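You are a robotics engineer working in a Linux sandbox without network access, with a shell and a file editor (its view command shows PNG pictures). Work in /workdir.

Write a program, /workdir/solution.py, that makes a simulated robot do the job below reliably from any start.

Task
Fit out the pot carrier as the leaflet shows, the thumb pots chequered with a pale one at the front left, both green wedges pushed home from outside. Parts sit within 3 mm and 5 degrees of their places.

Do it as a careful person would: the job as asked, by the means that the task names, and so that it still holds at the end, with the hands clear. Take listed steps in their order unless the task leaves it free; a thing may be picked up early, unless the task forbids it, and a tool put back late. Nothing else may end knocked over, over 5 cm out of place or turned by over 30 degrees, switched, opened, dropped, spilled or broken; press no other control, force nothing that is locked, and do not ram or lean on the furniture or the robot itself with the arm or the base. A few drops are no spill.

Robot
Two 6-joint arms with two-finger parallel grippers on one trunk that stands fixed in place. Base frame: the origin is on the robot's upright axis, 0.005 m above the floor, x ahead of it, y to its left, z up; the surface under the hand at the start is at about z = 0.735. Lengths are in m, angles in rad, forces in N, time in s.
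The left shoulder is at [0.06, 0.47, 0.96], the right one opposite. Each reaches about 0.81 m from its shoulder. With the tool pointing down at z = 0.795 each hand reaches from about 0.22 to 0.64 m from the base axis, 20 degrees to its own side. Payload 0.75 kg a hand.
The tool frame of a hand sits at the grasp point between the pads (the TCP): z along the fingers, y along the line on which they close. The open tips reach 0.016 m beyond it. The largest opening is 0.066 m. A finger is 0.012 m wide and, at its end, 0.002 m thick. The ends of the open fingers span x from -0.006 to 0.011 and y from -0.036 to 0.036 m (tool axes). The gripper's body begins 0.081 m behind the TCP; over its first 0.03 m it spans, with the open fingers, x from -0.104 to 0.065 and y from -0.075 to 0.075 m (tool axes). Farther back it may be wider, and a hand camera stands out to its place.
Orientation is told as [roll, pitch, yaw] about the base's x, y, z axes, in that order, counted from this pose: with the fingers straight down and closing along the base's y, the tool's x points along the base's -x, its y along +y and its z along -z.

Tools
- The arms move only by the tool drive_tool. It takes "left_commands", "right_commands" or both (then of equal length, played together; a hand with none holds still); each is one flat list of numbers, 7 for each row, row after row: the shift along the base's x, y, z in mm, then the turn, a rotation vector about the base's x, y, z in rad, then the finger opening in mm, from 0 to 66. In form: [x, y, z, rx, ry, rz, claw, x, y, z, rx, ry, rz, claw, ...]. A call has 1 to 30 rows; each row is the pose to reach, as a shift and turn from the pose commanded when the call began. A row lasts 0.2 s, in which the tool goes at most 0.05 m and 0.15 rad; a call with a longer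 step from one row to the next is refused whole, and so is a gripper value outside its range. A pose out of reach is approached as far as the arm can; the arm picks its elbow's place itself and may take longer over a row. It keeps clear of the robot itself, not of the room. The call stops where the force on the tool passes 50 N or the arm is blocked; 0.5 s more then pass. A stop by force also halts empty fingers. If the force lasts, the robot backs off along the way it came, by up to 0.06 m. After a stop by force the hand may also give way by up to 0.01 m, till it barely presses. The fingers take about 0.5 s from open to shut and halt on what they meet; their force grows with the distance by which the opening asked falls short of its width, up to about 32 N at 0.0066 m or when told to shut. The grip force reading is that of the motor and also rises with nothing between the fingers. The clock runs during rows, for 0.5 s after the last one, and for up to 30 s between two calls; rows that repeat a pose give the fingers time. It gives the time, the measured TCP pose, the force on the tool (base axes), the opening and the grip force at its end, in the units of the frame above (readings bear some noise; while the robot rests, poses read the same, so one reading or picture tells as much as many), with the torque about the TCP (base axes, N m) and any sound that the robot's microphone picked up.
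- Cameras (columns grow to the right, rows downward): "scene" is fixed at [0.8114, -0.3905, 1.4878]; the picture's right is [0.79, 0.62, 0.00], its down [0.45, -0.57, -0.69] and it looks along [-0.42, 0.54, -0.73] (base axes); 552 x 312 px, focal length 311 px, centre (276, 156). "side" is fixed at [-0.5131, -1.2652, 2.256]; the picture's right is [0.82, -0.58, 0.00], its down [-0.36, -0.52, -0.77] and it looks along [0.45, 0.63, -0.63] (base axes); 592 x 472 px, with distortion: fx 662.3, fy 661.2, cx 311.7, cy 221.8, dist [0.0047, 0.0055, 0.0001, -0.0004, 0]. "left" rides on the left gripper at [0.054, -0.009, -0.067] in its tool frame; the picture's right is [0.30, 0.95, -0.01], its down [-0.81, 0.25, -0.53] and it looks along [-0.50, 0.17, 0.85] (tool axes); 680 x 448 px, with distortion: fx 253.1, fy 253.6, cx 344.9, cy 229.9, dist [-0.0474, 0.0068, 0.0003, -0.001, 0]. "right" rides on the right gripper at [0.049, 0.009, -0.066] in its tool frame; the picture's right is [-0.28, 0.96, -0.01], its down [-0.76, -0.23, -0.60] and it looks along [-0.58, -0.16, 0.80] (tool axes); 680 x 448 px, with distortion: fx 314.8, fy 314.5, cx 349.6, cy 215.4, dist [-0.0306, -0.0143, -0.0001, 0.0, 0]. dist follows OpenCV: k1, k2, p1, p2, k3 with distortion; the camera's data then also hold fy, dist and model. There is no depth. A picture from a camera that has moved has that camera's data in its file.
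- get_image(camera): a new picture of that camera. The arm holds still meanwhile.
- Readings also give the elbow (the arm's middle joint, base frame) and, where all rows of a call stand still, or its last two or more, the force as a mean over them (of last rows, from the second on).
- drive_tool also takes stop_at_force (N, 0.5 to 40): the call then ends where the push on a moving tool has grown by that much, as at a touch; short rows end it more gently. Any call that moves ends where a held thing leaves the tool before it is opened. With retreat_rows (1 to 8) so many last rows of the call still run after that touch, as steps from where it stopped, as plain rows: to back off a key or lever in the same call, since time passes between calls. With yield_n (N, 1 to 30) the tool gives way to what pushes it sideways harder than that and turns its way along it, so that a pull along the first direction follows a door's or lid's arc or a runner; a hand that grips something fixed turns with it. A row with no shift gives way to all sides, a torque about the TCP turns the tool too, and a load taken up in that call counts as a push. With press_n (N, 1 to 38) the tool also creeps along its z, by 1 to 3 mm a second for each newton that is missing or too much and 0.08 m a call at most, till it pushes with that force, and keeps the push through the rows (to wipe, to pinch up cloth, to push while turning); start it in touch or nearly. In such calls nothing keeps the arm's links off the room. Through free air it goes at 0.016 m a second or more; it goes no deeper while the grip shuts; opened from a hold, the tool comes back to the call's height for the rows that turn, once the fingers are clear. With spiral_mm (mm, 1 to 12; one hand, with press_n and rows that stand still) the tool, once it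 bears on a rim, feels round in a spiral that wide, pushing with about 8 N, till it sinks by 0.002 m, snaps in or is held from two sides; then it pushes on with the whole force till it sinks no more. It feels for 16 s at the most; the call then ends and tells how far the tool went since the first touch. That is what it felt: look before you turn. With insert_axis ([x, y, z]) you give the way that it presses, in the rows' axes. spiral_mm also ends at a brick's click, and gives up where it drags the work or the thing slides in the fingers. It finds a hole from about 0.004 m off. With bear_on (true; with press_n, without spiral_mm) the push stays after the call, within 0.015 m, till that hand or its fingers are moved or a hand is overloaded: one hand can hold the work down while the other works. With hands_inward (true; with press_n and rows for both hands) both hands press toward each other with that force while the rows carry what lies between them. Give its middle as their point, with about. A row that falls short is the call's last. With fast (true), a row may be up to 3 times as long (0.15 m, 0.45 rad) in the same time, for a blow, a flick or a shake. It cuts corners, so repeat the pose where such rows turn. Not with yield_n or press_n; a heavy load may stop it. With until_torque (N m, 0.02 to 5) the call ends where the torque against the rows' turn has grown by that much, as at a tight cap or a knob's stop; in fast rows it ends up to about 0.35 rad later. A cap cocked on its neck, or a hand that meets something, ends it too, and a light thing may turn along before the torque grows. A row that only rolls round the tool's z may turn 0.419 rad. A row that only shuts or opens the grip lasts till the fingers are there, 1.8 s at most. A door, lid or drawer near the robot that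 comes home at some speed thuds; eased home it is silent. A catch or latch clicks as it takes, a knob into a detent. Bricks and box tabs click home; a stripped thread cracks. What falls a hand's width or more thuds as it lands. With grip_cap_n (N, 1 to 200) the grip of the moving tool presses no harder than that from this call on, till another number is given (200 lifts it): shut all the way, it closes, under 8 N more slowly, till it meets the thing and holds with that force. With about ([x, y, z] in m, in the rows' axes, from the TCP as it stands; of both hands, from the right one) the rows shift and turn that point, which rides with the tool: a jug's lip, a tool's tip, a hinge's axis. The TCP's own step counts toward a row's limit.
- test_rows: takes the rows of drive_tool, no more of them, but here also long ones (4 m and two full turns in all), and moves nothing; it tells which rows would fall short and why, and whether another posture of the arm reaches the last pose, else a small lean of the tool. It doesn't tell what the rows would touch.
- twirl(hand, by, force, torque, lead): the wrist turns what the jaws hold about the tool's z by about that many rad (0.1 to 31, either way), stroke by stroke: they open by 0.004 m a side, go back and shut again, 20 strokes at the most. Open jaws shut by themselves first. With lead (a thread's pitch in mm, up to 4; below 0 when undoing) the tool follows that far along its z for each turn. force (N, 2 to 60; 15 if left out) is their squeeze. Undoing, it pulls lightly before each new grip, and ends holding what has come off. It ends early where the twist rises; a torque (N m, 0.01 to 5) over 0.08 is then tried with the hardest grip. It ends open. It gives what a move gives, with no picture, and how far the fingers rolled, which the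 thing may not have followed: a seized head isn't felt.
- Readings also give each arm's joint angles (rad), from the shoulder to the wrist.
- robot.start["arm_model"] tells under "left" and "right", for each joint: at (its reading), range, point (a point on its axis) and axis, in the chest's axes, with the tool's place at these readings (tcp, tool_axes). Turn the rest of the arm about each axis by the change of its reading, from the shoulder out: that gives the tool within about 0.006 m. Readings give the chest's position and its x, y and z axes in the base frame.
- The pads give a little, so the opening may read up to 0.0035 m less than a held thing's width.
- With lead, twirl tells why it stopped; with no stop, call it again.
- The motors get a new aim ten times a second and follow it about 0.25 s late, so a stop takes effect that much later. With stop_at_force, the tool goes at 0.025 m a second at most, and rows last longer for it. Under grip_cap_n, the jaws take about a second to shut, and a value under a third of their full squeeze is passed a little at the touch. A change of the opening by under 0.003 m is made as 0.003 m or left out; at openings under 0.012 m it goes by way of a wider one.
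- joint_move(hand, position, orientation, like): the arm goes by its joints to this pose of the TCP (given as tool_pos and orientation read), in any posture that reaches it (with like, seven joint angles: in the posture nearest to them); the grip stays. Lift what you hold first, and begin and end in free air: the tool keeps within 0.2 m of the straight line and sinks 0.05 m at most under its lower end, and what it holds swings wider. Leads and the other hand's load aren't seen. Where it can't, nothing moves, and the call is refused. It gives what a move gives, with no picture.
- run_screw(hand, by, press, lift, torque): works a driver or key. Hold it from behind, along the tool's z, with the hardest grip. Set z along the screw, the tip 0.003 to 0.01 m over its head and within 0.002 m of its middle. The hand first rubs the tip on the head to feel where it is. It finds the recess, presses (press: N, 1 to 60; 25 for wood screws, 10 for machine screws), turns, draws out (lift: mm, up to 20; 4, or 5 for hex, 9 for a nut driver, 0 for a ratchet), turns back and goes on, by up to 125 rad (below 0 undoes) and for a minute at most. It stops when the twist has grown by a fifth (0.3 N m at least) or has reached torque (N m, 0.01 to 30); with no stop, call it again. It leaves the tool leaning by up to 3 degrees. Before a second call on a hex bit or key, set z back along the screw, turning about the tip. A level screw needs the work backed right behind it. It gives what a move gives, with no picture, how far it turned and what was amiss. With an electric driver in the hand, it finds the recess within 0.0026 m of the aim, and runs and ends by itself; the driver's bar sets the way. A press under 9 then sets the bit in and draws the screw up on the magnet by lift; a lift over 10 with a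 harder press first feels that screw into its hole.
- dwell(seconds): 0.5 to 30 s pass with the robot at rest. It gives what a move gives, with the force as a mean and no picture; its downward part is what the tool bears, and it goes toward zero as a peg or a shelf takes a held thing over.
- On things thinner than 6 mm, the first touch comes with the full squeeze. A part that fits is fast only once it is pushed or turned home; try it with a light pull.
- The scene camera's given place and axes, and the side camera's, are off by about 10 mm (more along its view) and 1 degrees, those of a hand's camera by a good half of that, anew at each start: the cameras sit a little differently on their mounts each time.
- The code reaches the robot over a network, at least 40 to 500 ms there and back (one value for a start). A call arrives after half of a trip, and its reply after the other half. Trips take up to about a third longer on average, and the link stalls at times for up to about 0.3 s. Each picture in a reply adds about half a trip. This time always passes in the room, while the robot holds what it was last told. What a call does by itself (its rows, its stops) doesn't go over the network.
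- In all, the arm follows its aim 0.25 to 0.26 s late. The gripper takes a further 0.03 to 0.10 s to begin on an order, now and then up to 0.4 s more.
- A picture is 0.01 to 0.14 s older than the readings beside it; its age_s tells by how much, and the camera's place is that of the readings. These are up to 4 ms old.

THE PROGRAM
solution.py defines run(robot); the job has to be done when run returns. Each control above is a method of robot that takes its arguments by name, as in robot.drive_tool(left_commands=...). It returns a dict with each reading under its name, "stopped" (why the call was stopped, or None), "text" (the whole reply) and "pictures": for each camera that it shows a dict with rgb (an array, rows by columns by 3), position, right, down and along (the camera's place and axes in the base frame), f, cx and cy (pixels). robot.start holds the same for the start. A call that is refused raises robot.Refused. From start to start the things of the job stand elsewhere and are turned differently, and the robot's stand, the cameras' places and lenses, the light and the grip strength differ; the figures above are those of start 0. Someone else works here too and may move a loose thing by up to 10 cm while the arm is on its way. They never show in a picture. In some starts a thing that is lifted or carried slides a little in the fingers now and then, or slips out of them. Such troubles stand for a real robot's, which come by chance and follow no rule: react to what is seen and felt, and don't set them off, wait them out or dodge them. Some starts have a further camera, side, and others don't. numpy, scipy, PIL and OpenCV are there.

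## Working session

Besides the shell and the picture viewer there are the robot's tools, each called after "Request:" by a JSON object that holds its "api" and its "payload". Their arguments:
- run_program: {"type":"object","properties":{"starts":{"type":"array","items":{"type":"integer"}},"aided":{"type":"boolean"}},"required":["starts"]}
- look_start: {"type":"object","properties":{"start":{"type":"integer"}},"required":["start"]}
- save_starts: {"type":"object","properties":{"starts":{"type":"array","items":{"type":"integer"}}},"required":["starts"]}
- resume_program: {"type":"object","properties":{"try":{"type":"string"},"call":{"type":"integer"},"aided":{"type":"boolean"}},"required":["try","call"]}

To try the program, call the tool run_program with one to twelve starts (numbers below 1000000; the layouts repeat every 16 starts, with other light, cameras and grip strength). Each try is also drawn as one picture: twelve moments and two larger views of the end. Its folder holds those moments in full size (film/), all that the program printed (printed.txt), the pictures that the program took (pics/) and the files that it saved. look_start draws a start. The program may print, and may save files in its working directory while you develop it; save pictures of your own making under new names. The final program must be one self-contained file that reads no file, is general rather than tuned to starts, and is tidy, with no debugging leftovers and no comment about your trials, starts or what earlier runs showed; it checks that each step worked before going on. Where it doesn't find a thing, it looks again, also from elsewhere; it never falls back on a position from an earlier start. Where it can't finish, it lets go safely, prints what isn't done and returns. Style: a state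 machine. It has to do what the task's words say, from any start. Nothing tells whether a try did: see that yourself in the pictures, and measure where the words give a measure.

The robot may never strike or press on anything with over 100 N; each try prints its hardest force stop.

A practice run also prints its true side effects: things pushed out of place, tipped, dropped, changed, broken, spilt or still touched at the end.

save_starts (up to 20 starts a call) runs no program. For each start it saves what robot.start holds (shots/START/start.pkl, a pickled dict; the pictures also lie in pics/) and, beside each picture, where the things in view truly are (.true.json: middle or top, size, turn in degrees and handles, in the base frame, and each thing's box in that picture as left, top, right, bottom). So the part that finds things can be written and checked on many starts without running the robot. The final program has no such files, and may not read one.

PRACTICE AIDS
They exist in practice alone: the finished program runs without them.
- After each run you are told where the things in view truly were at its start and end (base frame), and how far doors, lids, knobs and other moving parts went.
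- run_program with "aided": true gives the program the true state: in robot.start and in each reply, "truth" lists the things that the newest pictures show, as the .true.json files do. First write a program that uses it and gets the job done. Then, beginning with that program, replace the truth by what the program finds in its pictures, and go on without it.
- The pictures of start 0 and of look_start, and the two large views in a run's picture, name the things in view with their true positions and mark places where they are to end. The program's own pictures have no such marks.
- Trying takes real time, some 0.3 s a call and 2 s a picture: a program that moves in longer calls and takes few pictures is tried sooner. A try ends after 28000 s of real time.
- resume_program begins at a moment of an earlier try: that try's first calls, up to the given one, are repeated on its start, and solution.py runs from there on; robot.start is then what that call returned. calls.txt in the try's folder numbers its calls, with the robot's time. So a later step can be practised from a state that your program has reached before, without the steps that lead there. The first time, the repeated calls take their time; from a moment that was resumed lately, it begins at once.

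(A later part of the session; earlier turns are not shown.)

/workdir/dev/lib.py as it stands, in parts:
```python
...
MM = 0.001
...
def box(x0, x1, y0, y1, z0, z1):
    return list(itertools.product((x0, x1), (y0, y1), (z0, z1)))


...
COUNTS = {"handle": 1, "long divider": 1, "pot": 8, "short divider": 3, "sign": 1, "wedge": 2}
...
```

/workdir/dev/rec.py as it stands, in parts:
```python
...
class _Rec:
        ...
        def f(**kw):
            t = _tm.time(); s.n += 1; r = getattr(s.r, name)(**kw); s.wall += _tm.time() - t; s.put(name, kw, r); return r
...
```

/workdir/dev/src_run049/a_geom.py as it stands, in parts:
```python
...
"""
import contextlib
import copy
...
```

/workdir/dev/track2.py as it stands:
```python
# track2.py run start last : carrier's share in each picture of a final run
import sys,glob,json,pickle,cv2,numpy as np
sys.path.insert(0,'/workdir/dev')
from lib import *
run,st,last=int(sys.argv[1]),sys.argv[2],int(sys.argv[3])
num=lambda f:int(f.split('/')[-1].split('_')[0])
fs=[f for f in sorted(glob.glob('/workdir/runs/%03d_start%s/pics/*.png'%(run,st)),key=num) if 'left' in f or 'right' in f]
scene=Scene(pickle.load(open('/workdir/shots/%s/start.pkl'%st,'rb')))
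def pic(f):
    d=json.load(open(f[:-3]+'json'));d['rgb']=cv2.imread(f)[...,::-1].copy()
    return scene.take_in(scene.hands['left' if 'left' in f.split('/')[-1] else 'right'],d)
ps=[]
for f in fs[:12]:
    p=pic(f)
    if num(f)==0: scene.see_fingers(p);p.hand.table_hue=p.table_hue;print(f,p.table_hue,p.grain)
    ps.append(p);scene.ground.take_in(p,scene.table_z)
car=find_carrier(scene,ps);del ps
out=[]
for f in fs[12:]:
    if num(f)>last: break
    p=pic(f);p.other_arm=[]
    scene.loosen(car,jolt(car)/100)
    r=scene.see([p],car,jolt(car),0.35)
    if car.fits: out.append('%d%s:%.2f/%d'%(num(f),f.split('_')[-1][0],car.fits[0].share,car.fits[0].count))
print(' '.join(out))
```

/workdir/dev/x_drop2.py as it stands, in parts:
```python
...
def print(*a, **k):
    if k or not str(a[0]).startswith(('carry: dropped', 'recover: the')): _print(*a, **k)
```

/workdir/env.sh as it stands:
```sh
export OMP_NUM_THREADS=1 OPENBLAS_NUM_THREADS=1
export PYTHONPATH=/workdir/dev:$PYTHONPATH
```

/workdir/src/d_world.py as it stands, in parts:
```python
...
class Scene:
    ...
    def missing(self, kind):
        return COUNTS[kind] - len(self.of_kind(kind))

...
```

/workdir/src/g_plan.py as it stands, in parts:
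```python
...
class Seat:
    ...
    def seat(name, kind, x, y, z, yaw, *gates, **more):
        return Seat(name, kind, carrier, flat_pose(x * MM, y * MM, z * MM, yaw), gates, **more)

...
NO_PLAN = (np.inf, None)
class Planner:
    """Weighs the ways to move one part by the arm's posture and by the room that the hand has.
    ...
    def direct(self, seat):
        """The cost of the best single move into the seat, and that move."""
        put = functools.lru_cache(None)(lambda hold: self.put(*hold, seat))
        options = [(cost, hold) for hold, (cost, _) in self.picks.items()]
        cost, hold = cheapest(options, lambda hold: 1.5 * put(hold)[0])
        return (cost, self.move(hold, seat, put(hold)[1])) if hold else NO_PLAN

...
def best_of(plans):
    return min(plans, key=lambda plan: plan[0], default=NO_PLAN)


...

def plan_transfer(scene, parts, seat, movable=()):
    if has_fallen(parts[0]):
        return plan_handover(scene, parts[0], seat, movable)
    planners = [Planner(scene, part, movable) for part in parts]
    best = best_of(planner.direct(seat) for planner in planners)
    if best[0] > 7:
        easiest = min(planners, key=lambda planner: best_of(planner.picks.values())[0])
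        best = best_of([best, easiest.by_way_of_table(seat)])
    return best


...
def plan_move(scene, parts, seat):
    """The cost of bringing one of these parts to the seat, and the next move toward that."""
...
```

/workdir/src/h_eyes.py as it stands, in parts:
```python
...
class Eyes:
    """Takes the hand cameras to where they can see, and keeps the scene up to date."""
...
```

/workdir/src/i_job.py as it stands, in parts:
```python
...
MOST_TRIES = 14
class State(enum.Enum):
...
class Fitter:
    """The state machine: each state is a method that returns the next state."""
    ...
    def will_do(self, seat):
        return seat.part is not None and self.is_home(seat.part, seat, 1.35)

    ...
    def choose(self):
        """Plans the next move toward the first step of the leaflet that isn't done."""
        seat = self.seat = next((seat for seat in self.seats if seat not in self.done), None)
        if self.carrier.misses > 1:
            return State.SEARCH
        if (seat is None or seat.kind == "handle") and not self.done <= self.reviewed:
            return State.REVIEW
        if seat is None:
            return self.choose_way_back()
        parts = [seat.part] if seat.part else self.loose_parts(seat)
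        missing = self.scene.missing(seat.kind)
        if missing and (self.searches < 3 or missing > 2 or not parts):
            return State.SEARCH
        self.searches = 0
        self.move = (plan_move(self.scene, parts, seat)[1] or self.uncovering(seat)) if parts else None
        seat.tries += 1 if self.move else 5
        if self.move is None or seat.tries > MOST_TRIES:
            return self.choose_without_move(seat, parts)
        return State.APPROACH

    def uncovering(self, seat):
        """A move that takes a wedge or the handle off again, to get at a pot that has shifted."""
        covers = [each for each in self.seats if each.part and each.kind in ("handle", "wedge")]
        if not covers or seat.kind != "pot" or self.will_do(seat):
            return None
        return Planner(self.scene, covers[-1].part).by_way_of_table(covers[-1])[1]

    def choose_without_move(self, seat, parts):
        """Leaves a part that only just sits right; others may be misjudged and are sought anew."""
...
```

```bash
cd /workdir && . ./env.sh && sed -i 's/^import contextlib$/import collections\nimport contextlib/' src/a_geom.py && sed -i 's/car=find_carrier(scene,ps)/car=add_carrier(scene,ps,list(sight_carrier(scene,ps)))/' dev/track.py dev/track2.py && python3 dev/build.py; for s in 251 163 164 165; do echo "# $s"; grep -B5 -A0 "TROUBLE" runs/051_start$s/trace.txt | cut -c1-120 | head -7; grep "PICK\|TROUBLE" runs/051_start$s/trace.txt | grep -A2 TROUBLE | grep PICK | cut -c1-130; done; grep "PICK" runs/051_start164/trace.txt | cut -c1-110
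```

```text
# 251
305 CHOOSE cpu 76
305 PICK pale pot 2 at the back -> pale pot 2 at the back left at [ 0.466 -0.029  0.749] x 0 tilt 20 slack 0 open 66 cpu
308   look l po95/54 tool[-50.4 -3.2 -128.8 | 4.6 -7.0 -0.1]
309 GRIP cpu 79
310   look l po!4/420 tool[-7.0 2.2 -25.1 | -0.1 0.4 -0.0]
310 TROUBLE the pot has moved
--
311 PICK pale pot 2 at the back -> pale pot 2 at the back left at [ 0.466 -0.029  0.749] x 0 tilt 20 slack 0 open 66 cpu 82
327 PICK pale pot 2 at the back -> table right at [ 0.426 -0.127  0.749] x 0 tilt 20 slack 0 open 66 cpu 88
349 PICK pale pot 2 at the back -> pale pot 2 at the back left at [0.479 0.001 0.749] x 0 tilt 20 slack 0 open 66 cpu 93
# 163
545 CHOOSE cpu 110
545 PICK dark pot 3 at the back -> dark pot 3 at the back left at [ 0.361 -0.113  0.734] x 0 tilt 20 slack 0 open 66 cpu
548   look l po94/90 tool[-46.9 -4.6 -123.9 | 2.5 -8.7 0.3]
549 GRIP cpu 112
550   look l po!4/420 tool[-7.5 0.7 -26.2 | -0.4 0.0 0.1]
550 TROUBLE the pot has moved
--
551 PICK dark pot 3 at the back -> dark pot 3 at the back left at [ 0.361 -0.113  0.734] x 0 tilt 20 slack 0 open 66 cpu 113
568 PICK dark pot 3 at the back -> dark pot 3 at the back left at [ 0.365 -0.063  0.734] x 0 tilt 10 slack 0 open 66 cpu 118
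600 PICK dark pot 4 at the front -> table right at [ 0.446 -0.104  0.734] x 0 tilt 0 slack 0 open 66 cpu 121
# 164
765 CHOOSE cpu 151
765 PICK dark pot 4 at the front -> table right at [ 0.518 -0.078  0.739] x 0 tilt 20 slack 0 open 65 cpu 152
769   look r po89/314 tool[-83.7 7.6 -210.4 | -0.4 0.2 1.5]
770 GRIP cpu 152
771   look r po!33/420 tool[-9.7 9.5 -15.2 | 1.6 -0.1 -1.2]
771 TROUBLE the pot has moved
772 PICK dark pot 4 at the front -> table right at [ 0.518 -0.078  0.739] x 0 tilt 20 slack 0 open 64 cpu 153
800 PICK dark pot 4 at the front -> dark pot 4 at the front left at [ 0.422 -0.038  0.739] x 0 tilt 20 slack 0 open 65 cpu 155
# 165
436 PICK dark pot 1 at the back -> table right at [ 0.503 -0.189  0.745] x 0 tilt 0 slack 0 open 66 cpu 136
440   look r po93/407 tool[-0.3 -2.5 -127.8 | 0.3 0.6 0.1]
441 GRIP cpu 137
442    moved po [16.7  4.2  0.7] [-0.1 -0.1  1.3]
442   look r po72/420 tool[-4.5 -18.6 -32.1 | -0.1 -0.4 1.5]
442 TROUBLE the pot has moved
443 PICK dark pot 1 at the back -> table right at [ 0.387 -0.174  0.745] x 0 tilt 0 slack 0 open 66 cpu 139
464 PICK dark pot 1 at the back -> dark pot 1 at the back left at [ 0.36  -0.08   0.745] x 0 tilt 20 slack 0 open 66 cpu 143
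23 PICK long divider -> long divider left at [0.583 0.554 0.74 ] x -19 tilt 10 slack -10 open 33 cpu 23
82 PICK middle short divider -> middle short divider left at [0.53  0.316 0.739] x -25 tilt 10 slack 0 open 25
127 PICK left short divider -> left short divider left at [0.43  0.519 0.74 ] x -25 tilt 20 slack 0 open 33 cp
183 PICK right short divider -> right short divider left at [0.622 0.373 0.742] x 25 tilt 20 slack 0 open 33 c
248 PICK sign -> sign left at [0.373 0.458 0.744] x 0 tilt 0 slack 0 open 30 cpu 55
305 PICK pale pot 1 at the front -> table right at [ 0.514 -0.159  0.74 ] x 0 tilt 0 slack 0 open 64 cpu 63
334 PICK pale pot 1 at the front -> pale pot 1 at the front left at [ 0.359 -0.1    0.74 ] x 0 tilt 20 slack 0
367 PICK pale pot 2 at the back -> table right at [ 0.458 -0.024  0.74 ] x 0 tilt 20 slack 0 open 64 cpu 73
388 PICK pale pot 2 at the back -> pale pot 2 at the back left at [ 0.44  -0.021  0.74 ] x 0 tilt 20 slack 0 o
434 PICK pale pot 2 at the back -> pale pot 2 at the back left at [0.603 0.159 0.747] x 0 tilt 20 slack 0 open
458 PICK pale pot 3 at the front -> table right at [ 0.609 -0.138  0.74 ] x 0 tilt 20 slack 0 open 64 cpu 85
483 PICK pale pot 3 at the front -> pale pot 3 at the front left at [ 0.44  -0.019  0.74 ] x 0 tilt 20 slack 0
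514 PICK pale pot 3 at the front -> pale pot 3 at the front left at [0.529 0.121 0.748] x 0 tilt 10 slack 0 op
534 PICK pale pot 4 at the back -> table right at [0.564 0.141 0.74 ] x 128 tilt 40 slack 0 open 45 cpu 109
558 PICK pale pot 4 at the back -> table right at [ 0.617 -0.019  0.74 ] x 0 tilt 50 slack -10 open 66 cpu 126
599 PICK pale pot 4 at the back -> pale pot 4 at the back left at [ 0.441 -0.041  0.74 ] x 0 tilt 30 slack 0 o
630 PICK dark pot 1 at the back -> dark pot 1 at the back left at [ 0.366 -0.023  0.739] x 0 tilt 20 slack 0 o
652 PICK dark pot 2 at the front -> table right at [ 0.435 -0.114  0.74 ] x 0 tilt 0 slack 0 open 65 cpu 139
676 PICK dark pot 2 at the front -> dark pot 2 at the front left at [ 0.42  -0.039  0.74 ] x 0 tilt 20 slack 0
706 PICK dark pot 3 at the back -> table right at [ 0.441 -0.184  0.739] x 0 tilt 10 slack 0 open 65 cpu 145
732 PICK dark pot 3 at the back -> dark pot 3 at the back left at [ 0.398 -0.02   0.739] x 0 tilt 10 slack 0 o
765 PICK dark pot 4 at the front -> table right at [ 0.518 -0.078  0.739] x 0 tilt 20 slack 0 open 65 cpu 152
772 PICK dark pot 4 at the front -> table right at [ 0.518 -0.078  0.739] x 0 tilt 20 slack 0 open 64 cpu 153
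800 PICK dark pot 4 at the front -> dark pot 4 at the front left at [ 0.422 -0.038  0.739] x 0 tilt 20 slack 0
837 PICK handle -> handle left at [0.422 0.199 0.739] x 17 tilt 10 slack 0 open 43 cpu 160
874 PICK left wedge -> left wedge left at [0.341 0.099 0.739] x -15 tilt 0 slack 0 open 45 cpu 163
917 PICK right wedge -> right wedge left at [0.358 0.215 0.739] x -15 tilt 30 slack 0 open 45 cpu 166
978 PICK right wedge -> right wedge right at [0.487 0.05  0.871] x -15 tilt 30 slack 0 open 28 cpu 173
1016 PICK pale pot 2 at the back -> table left at [0.539 0.185 0.74 ] x -128 tilt 0 slack 0 open 45 cpu 214
1038 PICK pale pot 2 at the back -> pale pot 2 at the back left at [0.518 0.241 0.747] x 0 tilt 20 slack 0 ope
1076 PICK None -> table left at [0.486 0.213 0.74 ] x -129 tilt 0 slack 0 open 45 cpu 223
1109 PICK left wedge -> left wedge left at [0.576 0.294 0.871] x -15 tilt 0 slack 0 open 28 cpu 228
```

```bash
cd /workdir && . ./env.sh && grep -h "NOTE closer" runs/051_start*/trace.txt | cut -c1-100; awk '$1>=388 && $1<=458' runs/051_start164/trace.txt | grep -v "cpu\|moved" | cut -c1-125;  awk '$1>=960 && $1<=1016' runs/051_start164/trace.txt | grep -v "cpu" | cut -c1-135
```

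```text
174 NOTE closer left short divider [0.2 -1.2 -0.2 | -3.1 -0.3 0.1]
740 NOTE closer left wedge [-1.6 0.2 0.7 | -0.6 -1.6 -0.8]
779 NOTE closer right wedge [-0.2 0.3 0.7 | -3.7 0.2 0.2]
362 NOTE closer pale pot 1 at the front [1.0 1.6 0.3 | 0.4 -0.1 -0.7]
429 NOTE closer pale pot 2 at the back [-0.3 -1.9 0.4 | 0.2 -0.0 0.1]
509 NOTE closer pale pot 3 at the front [-0.4 -2.1 0.4 | -0.1 -0.0 -0.2]
828 NOTE closer dark pot 4 at the front [0.8 1.6 -0.0 | -0.7 -0.2 0.2]
973 NOTE closer right wedge [-8.7 -0.3 0.2 | 0.7 -0.3 -0.2]
1008 NOTE closer pale pot 2 at the back [-1.2 -2.1 0.0 | -0.1 -0.2 0.5]
1012 NOTE closer left wedge [-2.3 0.1 0.0 | 0.2 -0.1 0.7]
1062 NOTE closer pale pot 2 at the back [-1.3 1.1 0.1 | -1.0 -0.0 -0.2]
1072 NOTE closer left wedge [-2.2 0.0 0.4 | 0.5 -0.1 0.7]
1105 NOTE closer left wedge [-2.6 -0.7 0.1 | 0.5 -0.4 2.4]
1127 NOTE closer left wedge [-1.6 -0.5 0.4 | 0.7 -0.2 -0.5]
294 NOTE closer pale pot 1 at the front [1.5 0.7 0.3 | 0.1 0.1 -0.0]
262 NOTE closer sign [-0.6 0.7 1.5 | -0.2 0.3 -0.0]
359 NOTE closer pale pot 2 at the back [-0.2 -3.3 0.1 | 0.2 -0.1 0.7]
441 NOTE closer pale pot 3 at the front [0.2 1.7 -0.7 | 0.1 -0.1 -0.3]
671 NOTE closer sign [-1.1 0.8 13.7 | 0.2 2.4 -0.7]
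675 NOTE closer pale pot 3 at the front [-5.6 2.8 -0.1 | -0.4 -0.1 -10.4]
840 NOTE closer handle [-0.5 0.0 1.4 | -3.6 -0.8 0.3]
986 NOTE closer right wedge [-1.0 -0.5 1.2 | -0.3 0.1 -0.4]
278 NOTE closer pale pot 1 at the front [-0.2 -2.0 0.3 | -0.3 -0.2 0.0]
432 NOTE closer pale pot 3 at the front [0.2 -1.9 -0.1 | 0.7 -0.0 -0.0]
388   look r po88/420 [-1.2 0.2 0.6 | 0.1 -0.1 -0.6]
392   look l po89/410 tool[-40.7 -1.8 -121.2 | 4.1 -3.5 0.3]
394   look l po87/420 tool[-10.1 2.4 -27.2 | -0.1 -0.1 0.5]
396   look l po87/420 tool[-4.5 0.5 -20.8 | -0.5 0.2 0.5]
398   look l po82/420 tool[1.2 -0.5 1.0 | -0.2 0.2 0.1]
401   look l po77/420 [-222.9 94.9 30.1 | 1.4 0.4 18.3] in[-0.2 -0.0 -0.2 | 0.5 1.4 0.3] gap 37.7
403   look l ca88/420 po76/420 [1.9 -2.3 168.1 | -0.5 0.6 -0.3] in[-0.3 0.0 -0.2 | 0.5 1.3 0.4] gap 37.7 car 563.9 141.2 -108
405   look l ca94/420 po79/420 [-4.8 -0.9 53.3 | 0.1 -0.0 -0.1] in[-0.3 -0.0 -0.2 | 0.4 1.3 0.4] gap 37.7 car 564.0 141.2 -10
407   look l ca94/420 po78/420 [-0.3 0.4 49.4 | 0.0 -0.1 -0.2] in[-0.3 -0.0 -0.2 | 0.4 1.4 0.4] gap 37.7 car 564.0 141.2 -108
413   look l ca93/346 po79/420 [-0.8 -1.9 2.8 | -0.0 -0.1 0.1] in[-0.2 -0.0 -0.3 | 0.4 1.4 0.4] gap 37.7 car 563.9 141.2 -108
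415   look l ca90/350 po79/420 [-0.4 -0.7 5.0 | -0.1 0.0 0.0] in[-0.2 -0.0 -0.3 | 0.4 1.4 0.4] gap 37.7 car 563.9 141.2 -108.
415   dip
417   look l ca91/335 po79/420 [-0.8 -1.4 2.2 | -0.3 0.1 0.0] in[-0.2 -0.0 -0.3 | 0.3 1.4 0.4] gap 37.7 car 563.8 141.3 -108.
422   look l ca91/334 po80/420 [-0.7 1.1 3.4 | 0.2 -0.1 -0.2] in[-0.1 -0.1 -0.3 | 0.3 1.4 0.3] gap 37.7 car 563.8 141.3 -108.
424   look l ca91/356 po80/420 [0.1 0.1 5.9 | -0.2 0.2 0.0] in[-0.1 -0.1 -0.4 | 0.3 1.4 0.3] gap 37.7 car 563.9 141.3 -108.8
424   dip
426   look l ca92/318 po80/420 [-0.4 -0.8 0.2 | -0.3 0.3 -0.0] in[-0.1 -0.1 -0.4 | 0.3 1.4 0.3] gap 37.7 car 563.8 141.4 -108
429   look l ca92/420 po86/420 [-0.3 -1.9 0.4 | 0.2 -0.0 0.1] car 563.9 141.3 -108.7
429 NOTE closer pale pot 2 at the back [-0.3 -1.9 0.4 | 0.2 -0.0 0.1]
432   look l po90/348 [-0.3 -1.9 0.5 | 0.3 -0.0 0.1]
434   look l po90/414 [-0.1 -2.1 0.1 | 0.2 -0.0 0.1]
436   look l po88/412 tool[-45.4 -0.1 -120.9 | 0.7 -1.2 -0.0]
438   look l po83/420 tool[-10.8 -0.3 -29.3 | -0.1 -0.2 0.4]
440   look l po78/420 tool[0.8 -0.6 1.6 | -0.0 0.2 0.1]
442   look l po79/420 tool[0.2 -0.0 0.2 | -0.1 0.0 0.1]
444   look l ca93/323 po78/420 [-0.6 -1.6 -0.2 | 1.2 0.1 0.1] in[0.0 -0.2 0.3 | 0.3 1.1 -0.1] gap 37.7 car 564.1 141.0 -108.7
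449   look l ca91/349 po78/420 [0.5 -0.9 4.2 | 0.1 -0.1 -0.0] in[-0.0 -0.2 0.3 | 0.3 1.1 -0.1] gap 37.7 car 564.0 141.0 -108.
449   dip
451   look l ca92/329 po78/420 [0.1 -2.1 1.0 | -0.2 0.0 -0.1] in[0.0 -0.2 0.2 | 0.3 1.2 -0.1] gap 37.7 car 564.0 141.0 -108.7
453   look l ca92/350 po77/420 [-0.8 0.7 5.4 | -0.0 -0.0 0.1] in[-0.0 -0.2 0.2 | 0.3 1.2 -0.1] gap 37.7 car 564.0 141.0 -108.
453   dip
455   look l ca91/318 po79/420 [-1.3 0.2 0.2 | -0.1 0.1 0.0] in[-0.0 -0.2 0.2 | 0.3 1.2 -0.1] gap 37.7 car 564.0 141.1 -108.7
458   look l ca92/420 po85/420 [-1.2 -1.0 0.4 | 0.2 -0.1 -0.1] car 564.1 141.1 -108.7
962   look l cal82/129,r81/378 wel90/195,r81/54 [-7.3 0.7 1.5 | -0.6 0.5 0.7] in[1.4 -0.4 0.3 | -1.6 -1.9 -1.3] gap 17.8 car 534.5 177.
965    moved ca [-0.5 -0.7  0. ] [-0.   0.  -0.3]
965   look l car80/380,l83/132 wel90/195,r74/55 [-7.3 0.5 1.7 | -0.4 0.5 0.6] in[1.4 -0.4 0.3 | -1.5 -1.9 -1.3] gap 17.8 car 534.1 178.
968   look l cal79/142,r81/384 wel92/184,r76/56 [-8.9 0.1 1.6 | -0.2 0.8 0.3] in[1.4 -0.4 0.3 | -1.4 -1.9 -1.2] gap 17.8 car 534.1 178.
973   look l cal80/201,r80/415 wel99/201,r93/81 [-8.7 -0.3 0.2 | 0.7 -0.3 -0.2] car 534.1 178.1 -110.4
973 NOTE closer right wedge [-8.7 -0.3 0.2 | 0.7 -0.3 -0.2]
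976   look l we80/212 [-8.7 -0.3 0.3 | 0.3 -0.5 -0.3]
978   look l we89/177 [-8.7 -0.4 0.2 | 0.3 -0.4 -0.3]
981   look r po!57/38 po!64/34 we87/204 tool[-18.2 6.2 -28.9 | -0.6 2.0 0.5]
983   look r we91/204 tool[-10.8 1.6 -24.0 | -0.2 1.1 0.2]
985    moved we [ 2.  -0.3 -0.1] [ 0.7 -1.3  1.4]
985   look r we90/148 tool[5.2 2.1 -0.5 | 1.3 1.9 0.5]
987   look r we87/175 tool[4.8 1.4 -0.2 | 0.2 0.7 0.4]
989    moved ca [-2.1  0.3 -0.1] [0.  0.  0.4]
989   look r we87/175 tool[4.9 1.5 -0.4 | 0.5 0.3 0.9]
991    moved ca [-2.5  0.6 -0. ] [-0.   0.   0.4]
991   look r we91/175 tool[4.4 1.1 -0.2 | 0.5 0.4 0.7]
995   look r car90/288,l83/181 wer97/86,l89/75 [-4.8 -0.8 0.6 | 0.4 -1.4 1.6] in[-4.3 0.3 -0.0 | -0.1 0.6 -0.6] gap 18.1 car 536.7 182.
998    moved ca [-2.4  0.8 -0. ] [ 0.  -0.   0.3]
998   look r cal80/183,r88/307 wer90/111,l85/88 [-0.0 -0.7 0.6 | 0.0 -0.1 -0.1] in[-4.4 0.3 0.0 | -0.2 0.8 -0.8] gap 18.1 car 538.2 184
1003   look r car85/372,l84/183 wer92/213,l84/93 [0.0 -1.0 0.4 | -0.7 -1.9 -0.9] car 538.4 184.5 -109.1
1006    moved we [-1.6 -0.1 -0. ] [ 0.1 -0.2  2.9]
1006   look l ca95/420 ha95/420 po91/164 po81/274 po91/288 po90/150 po84/139 po90/235 po84/233 po88/144 si94/104 we95/112 we75/108 [-0.
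1008    moved we [ 0.1 -0.6  0.1] [0.4 0.7 2.6]
1008   look l ca83/413 ha88/420 po91/114 po87/272 po91/322 po88/88 po86/74 po93/198 po78/73 po88/67 si87/162 we86/204 we78/79 [0.0 -1.4
1008 NOTE closer pale pot 2 at the back [-1.2 -2.1 0.0 | -0.1 -0.2 0.5]
1010   look l po90/217
1012   look l po82/157
1012 NOTE closer left wedge [-2.3 0.1 0.0 | 0.2 -0.1 0.7]
1014   look l po!63/52 we91/209
1016   look l po!67/40 we87/195
```

```bash
cd /workdir && . ./env.sh && awk '$1>=443 && $1<=720' runs/051_start248/trace.txt | grep "PICK\|si\|NOTE\|RELEASE" | cut -c1-170; awk '$1>=545 && $1<=585' runs/051_start248/trace.txt | grep -v "cpu" | cut -c1-135 | tail -8;  grep -h "NOTE closer sign" runs/0[2-5]*/trace.txt | cut -c1-70 | awk '{print $5,$6,$7}' | tr '\n' ';'
```

```text
443    moved si [-4.3 -0.1  0.2] [-0.   5.5 -0. ]
443   look l cal94/420,r85/420 sir87/95,l96/360 [1.3 -0.9 26.3 | -0.1 5.7 0.4] in[1.4 0.1 0.0 | -0.0 -19.0 0.0] gap 3.1 car 474.7 149.6 -102.7
443 TROUBLE the sign has slid in the fingers
448   look l ca96/368 si98/360 [-1.4 -4.4 174.9 | -0.2 5.7 0.3] in[1.4 0.1 0.1 | -0.0 -19.1 0.0] gap 2.9 car 474.5 149.4 -102.6
451    moved si [-1.2  0.  -3.3] [-0.   1.8  0. ]
451   look l ca92/310 si93/347 [-4.7 -2.9 169.9 | 0.3 2.7 3.0] in[-0.6 0.1 2.7 | -0.0 -21.0 0.0] gap 2.9 car 474.5 149.3 -102.6
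453   look l ca93/292 si92/357 [-1.2 -1.8 169.0 | -0.1 0.2 1.2] in[-0.6 0.0 2.7 | -0.0 -21.0 0.0] gap 2.9 car 474.5 149.3 -102.6
457    moved si [-0.1  0.1 -1.2] [-0.   0.1  0. ]
457   look l cal89/238,r89/420 sil96/349,r87/129 [0.1 -2.8 48.4 | 0.3 0.4 0.1] in[-1.6 0.1 4.0 | -0.1 -21.6 0.0] gap 2.9 car 474.5 149.3 -102.6
463    moved si [-0.8  0.1 -3.1] [-0.  1.  0.]
463   look l cal86/246,r90/420 sil95/317,r96/126 [-0.8 0.9 31.9 | -0.1 1.0 0.1] in[-3.5 0.0 6.0 | -0.1 -22.5 0.0] gap 2.9 car 474.5 149.3 -102.6
466   look l cal85/254,r90/420 sil92/332,r97/126 [-0.8 1.9 34.7 | 0.1 -0.0 0.1] in[-3.5 0.0 6.0 | -0.0 -22.4 -0.0] gap 2.9 car 474.6 149.4 -102.6
469   look l cal84/248,r90/420 sil93/330,r98/127 [-1.0 0.7 34.4 | -0.1 0.0 0.0] in[-3.5 0.0 6.1 | -0.0 -22.4 -0.0] gap 2.9 car 474.5 149.4 -102.6
472   look l cal89/281,r90/420 sil95/330,r96/126 [-0.0 2.4 30.8 | 0.0 -0.1 0.4] in[-3.7 0.0 6.1 | -0.1 -22.7 -0.0] gap 2.9 car 474.5 149.4 -102.6
475   look l cal89/248,r90/420 sil95/330,r97/126 [-1.0 0.6 34.2 | 0.0 0.0 0.0] in[-3.7 0.0 6.2 | -0.1 -22.8 -0.0] gap 2.9 car 474.4 149.4 -102.6
480   look l cal88/247,r91/420 sil93/327,r97/126 [-1.3 0.0 34.2 | -0.1 0.0 0.0] in[-3.7 0.0 6.2 | -0.1 -22.8 -0.0] gap 2.9 car 474.5 149.4 -102.6
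483   look l cal85/248,r90/420 sil94/327,r98/127 [-1.1 1.1 33.8 | 0.1 -0.0 0.4] in[-3.8 0.0 6.3 | -0.1 -22.9 -0.0] gap 2.9 car 474.4 149.4 -102.6
486   look l cal86/235,r90/420 sil94/325,r96/114 [-0.8 0.4 26.8 | -0.1 -0.0 0.2] in[-3.8 0.0 6.2 | -0.1 -22.9 -0.0] gap 2.9 car 474.4 149.4 -102.5
489   look l cal91/245,r90/420 sil96/327,r91/98 [0.5 0.9 12.7 | 0.2 -0.5 0.0] in[-3.8 0.0 6.2 | -0.1 -22.8 -0.0] gap 2.9 car 474.6 149.3 -102.5
492   look l cal93/289,r92/420 sil95/326,r97/71 [0.1 0.6 0.1 | 0.5 -0.3 -0.3] in[-3.8 0.0 6.3 | -0.1 -22.9 -0.1] gap 2.9 car 474.7 148.9 -102.4
492 RELEASE cpu 107
497   look l cal93/380,r93/420 sil97/364,r97/98 [0.2 0.7 -0.4 | 0.1 -0.5 0.0] car 474.8 148.8 -102.4
497 PICK pale pot 1 at the front -> pale pot 1 at the front left at [ 0.309 -0.076  0.741] x 0 tilt 20 slack 0 open 66 cpu 113
518 RELEASE cpu 114
521 PICK pale pot 2 at the back -> pale pot 2 at the back left at [ 0.272 -0.142  0.742] x 0 tilt 20 slack 0 open 66 cpu 118
536   look l ca92/243 po76/420 si!57/52 [3.7 7.7 176.7 | 9.0 -2.9 -4.1] in[-0.7 -0.1 0.7 | 0.1 -0.2 -0.3] gap 39.1 car 474.8 148.6 -102.4
546 RELEASE cpu 120
549 PICK pale pot 3 at the front -> table right at [ 0.459 -0.142  0.742] x 0 tilt 0 slack 0 open 65 cpu 124
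571 RELEASE cpu 125
574 PICK pale pot 3 at the front -> pale pot 3 at the front left at [ 0.302 -0.059  0.741] x 0 tilt 10 slack 0 open 65 cpu 128
594 RELEASE cpu 130
597 PICK pale pot 4 at the back -> table right at [ 0.459 -0.053  0.741] x 0 tilt 20 slack 0 open 66 cpu 132
620 RELEASE cpu 133
623 PICK pale pot 4 at the back -> pale pot 4 at the back left at [ 0.321 -0.097  0.742] x 0 tilt 20 slack 0 open 66 cpu 135
648 RELEASE cpu 137
651 PICK dark pot 1 at the back -> table right at [ 0.392 -0.151  0.741] x 0 tilt 0 slack 0 open 65 cpu 140
673 RELEASE cpu 142
676 PICK dark pot 1 at the back -> dark pot 1 at the back left at [ 0.322 -0.098  0.742] x 0 tilt 20 slack 0 open 66 cpu 145
698 RELEASE cpu 147
701 PICK dark pot 2 at the front -> dark pot 2 at the front left at [ 0.376 -0.035  0.741] x 0 tilt 10 slack 0 open 66 cpu 149
569   look r po86/420 [-1.9 -0.7 6.3 | -0.0 0.4 0.0] in[-1.6 0.0 -1.1 | -0.1 0.0 0.2] gap 37.6
569   dip
571   look r po85/420 [-1.6 -0.4 -0.0 | 0.1 0.3 0.1] in[-1.6 0.0 -1.0 | -0.1 0.0 0.2] gap 37.6
574   look r po88/420 [-2.1 -0.4 -0.0 | 0.2 0.0 0.1]
577   look l po92/381 tool[-22.1 -6.3 -134.3 | 0.6 1.2 0.0]
579   look l po85/420 tool[-1.9 -1.0 -28.6 | 0.3 0.5 0.3]
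581   look l po79/420 tool[1.8 -0.2 -0.4 | 0.1 0.4 0.4]
584   look l po77/420 [209.7 -94.6 31.8 | -0.8 0.5 -55.2] in[-1.2 -0.0 -0.9 | -0.1 1.2 -0.2] gap 38.1
[0.1 -1.5 -1.8;[-1.3 -0.0 1.5;[0.3 -0.8 -2.0;[0.6 1.3 -1.7;[-0.3 0.2 -0.6;[0.1 -0.6 -7.9;[-0.1 0.9 2.8;[0.9 0.4 -8.1;[-0.9 -0.2 4.2;[-0.2 0.3 2.0;[0.7 0.4 1.6;[-0.1 0.2 -6.0;[0.8 1.8 -6.3;[0.4 0.5 3.0;[-0.6 0.7 1.5;[-1.1 0.8 13.7;
```

```bash
cd /workdir && . ./env.sh && f=$(grep -l "closer sign \[-1.1" runs/051*/trace.txt); echo $f; awk '$1>=595 && $1<=720' $f | grep -v "^[0-9]* [A-Z_]* cpu" | cut -c1-150 | grep -v "dip$" | tail -48 | head -36
```

```text
runs/051_start167/trace.txt
625   look r po71/420 tool[-2.1 -1.3 -1.2 | 0.1 -0.2 -0.2]
628   look r po73/420 [-136.4 -75.0 37.0 | 0.3 -1.4 -81.6] in[1.6 0.4 0.4 | -1.0 -0.8 0.3] gap 37.4
631   look r ca93/263 po80/420 [3.4 7.0 186.6 | 0.2 -0.5 -1.2] in[1.6 0.4 0.5 | -0.9 -0.8 0.4] gap 37.4 car 493.4 149.9 -90.3
633   look r po82/420 [-4.1 -4.0 21.1 | 0.4 0.2 0.1] in[1.7 0.5 0.5 | -0.9 -0.9 0.4] gap 37.4
635   look r po81/420 [-1.2 -1.4 15.5 | -0.0 0.1 -0.0] in[1.7 0.5 0.4 | -0.8 -0.9 0.4] gap 37.4
637   look r po80/420 [-1.8 -0.3 1.6 | -0.6 0.3 0.0] in[1.7 0.5 0.4 | -0.8 -0.9 0.4] gap 37.4
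639   look r po81/420 [-0.6 1.0 0.0 | -0.5 0.0 -0.1] in[1.7 0.5 0.4 | -0.8 -1.0 0.4] gap 37.4
642   look r po89/420 [-0.2 0.9 -0.3 | -0.0 0.4 -0.8]
642 PICK dark pot 4 at the front -> dark pot 4 at the front left at [ 0.379 -0.079  0.744] x 0 tilt 30 slack 0 open 64 cpu 121
645   look l po97/165 tool[-60.6 1.4 -103.4 | 1.0 0.8 -0.6]
647   look l po87/420 tool[-11.1 -1.0 -26.0 | 0.6 0.0 -0.2]
649   look l po77/420 tool[0.1 -0.2 0.5 | 0.1 -0.4 0.2]
652   look l po77/420 [145.1 -83.3 41.1 | -0.3 -0.4 89.6] in[-3.3 0.0 -5.9 | 0.0 0.0 -0.2] gap 36.5
654    moved po [ 0.  -0.   0.7] [-0.7 -0.1 -0.3]
654   look l ca87/420 po75/420 [-3.0 -2.2 176.4 | -2.2 -0.4 -0.2] in[-3.2 -0.1 -6.7 | 0.1 -0.6 0.1] gap 36.5 car 493.5 149.8 -90.3
656   look l ca92/291 po72/420 [0.6 1.5 51.8 | -0.5 -0.0 0.2] in[-3.1 -0.1 -6.8 | 0.2 -0.7 0.1] gap 36.5 car 493.4 149.9 -90.3
661   look l ca93/258 po69/420 [1.2 -0.6 4.1 | 0.1 -0.0 -0.0] in[-3.1 -0.1 -6.9 | 0.2 -0.7 0.0] gap 36.5 car 493.4 149.8 -90.3
663   look l ca90/260 po74/420 [0.9 -0.7 0.5 | -0.0 -0.1 -0.1] in[-3.1 -0.1 -6.9 | 0.1 -0.8 0.0] gap 36.5 car 493.4 149.7 -90.3
666   look l ca90/308 po86/420 [1.0 -0.9 0.1 | -0.1 -0.1 0.4] car 493.4 149.7 -90.3
669    moved po [-5.1  1.1 -0.5] [  0.4  -0.1 -10. ]
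669   look l ca88/420 po85/303 po92/262 po91/269 po93/233 po92/230 po90/305 po93/247 po85/267 si!4/143 [1.1 -0.9 0.0 | -0.1 -0.1 0.4] car 493.5 149.7 
671   look l ca89/420 po88/193 po88/225 po88/178 po89/248 po93/195 po91/217 po81/165 po87/192 si63/82 [1.0 -0.9 -0.0 | -0.1 -0.1 0.4] car 493.6 149.9 
671 NOTE closer sign [-1.1 0.8 13.7 | 0.2 2.4 -0.7]
673    moved si [  1.8  -0.1 -13.5] [ 0.1 -2.   0.2]
673   look l si96/143
675   look l si95/139
675 NOTE closer pale pot 3 at the front [-5.6 2.8 -0.1 | -0.4 -0.1 -10.4]
677   look l po91/362
679   look l po91/381
679 PICK pale pot 3 at the front -> pale pot 3 at the front left at [0.467 0.127 0.751] x 0 tilt 0 slack 0 open 50 cpu 127
682   look l po84/385 tool[1.6 0.1 -131.4 | 1.0 -1.0 0.4]
684   look l po86/420 tool[-1.7 0.6 -28.3 | 0.1 -0.4 -0.5]
686   look l po86/420 tool[-0.8 1.6 2.5 | -0.1 -0.1 -0.1]
688   look l po86/420 tool[-0.8 1.7 1.7 | -0.2 -0.1 -0.1]
690   look l po86/420 tool[-0.6 1.1 1.8 | -0.0 -0.0 -0.1]
693   look l po80/420 [-5.7 1.5 39.0 | -0.2 -0.0 -10.5] in[0.7 0.1 -1.9 | 0.7 -0.1 -0.3] gap 37.7
```

```bash
cd /workdir && . ./env.sh && diff -rq src dev/src_run049; python3 - <<'E'
p='src/i_job.py';s=open(p).read()
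old='''        self.move = (plan_move(self.scene, parts, seat)[1] or self.uncovering(seat)) if parts else None
        seat.tries += 1 if self.move else 5
        if self.move is None or seat.tries > MOST_TRIES:
            return self.choose_without_move(seat, parts)
        return State.APPROACH
'''
new='''        plan = plan_direct if self.will_do(seat) else plan_move
        self.move = (plan(self.scene, parts, seat)[1] or self.uncovering(seat)) if parts else None
        seat.tries += 1 if self.move else 5
        if self.move is None or seat.tries > MOST_TRIES:
            return self.choose_without_move(seat, parts)
        return State.APPROACH
'''
assert old in s
open(p,'w').write(s.replace(old,new))
p='src/g_plan.py';s=open(p).read()
s=s.replace('''def plan_transfer(scene''','''def plan_direct(scene, parts, seat):
    """A single, easy move into the seat, for a part that is hardly worth moving."""
    plan = best_of(Planner(scene, part).direct(seat) for part in parts)
    return plan if plan[0] < 12 else NO_PLAN


def plan_transfer(scene''',1)
open(p,'w').write(s)
E
python3 dev/build.py && cat > dev/x_survey.py <<'E'


# ---- dev: stop after the survey
_sh = Eyes.still_holds
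def _sh2(self, sighting):
    _ef = self.scene.edge_fit; box = []
    self.scene.edge_fit = lambda *a, **k: box.append(_ef(*a, **k)) or box[-1]
    r = _sh(self, sighting); del self.scene.edge_fit
    print('holds', r, sighting.picture.hand.name, getattr(sighting.picture, 'n', 0), *[('%.2f/%d' % (f.share, f.count), (f.step[:3] / MM).round(1)) for f in box])
    return r
Eyes.still_holds = _sh2
def _ch(self):
    print('missing', {k: self.scene.missing(k) for k in COUNTS if self.scene.missing(k)}); self.done = set(self.seats)
    return State.END
Fitter.choose = _ch
E
python3 dev/build.py dev/hooks.py dev/x_survey.py dev/rec.py
```

```text
Files src/a_geom.py and dev/src_run049/a_geom.py differ
Files src/d_world.py and dev/src_run049/d_world.py differ
Files src/e_search.py and dev/src_run049/e_search.py differ
Files src/e_space.py and dev/src_run049/e_space.py differ
Files src/g_plan.py and dev/src_run049/g_plan.py differ
Files src/h_eyes.py and dev/src_run049/h_eyes.py differ
Files src/i_job.py and dev/src_run049/i_job.py differ
```

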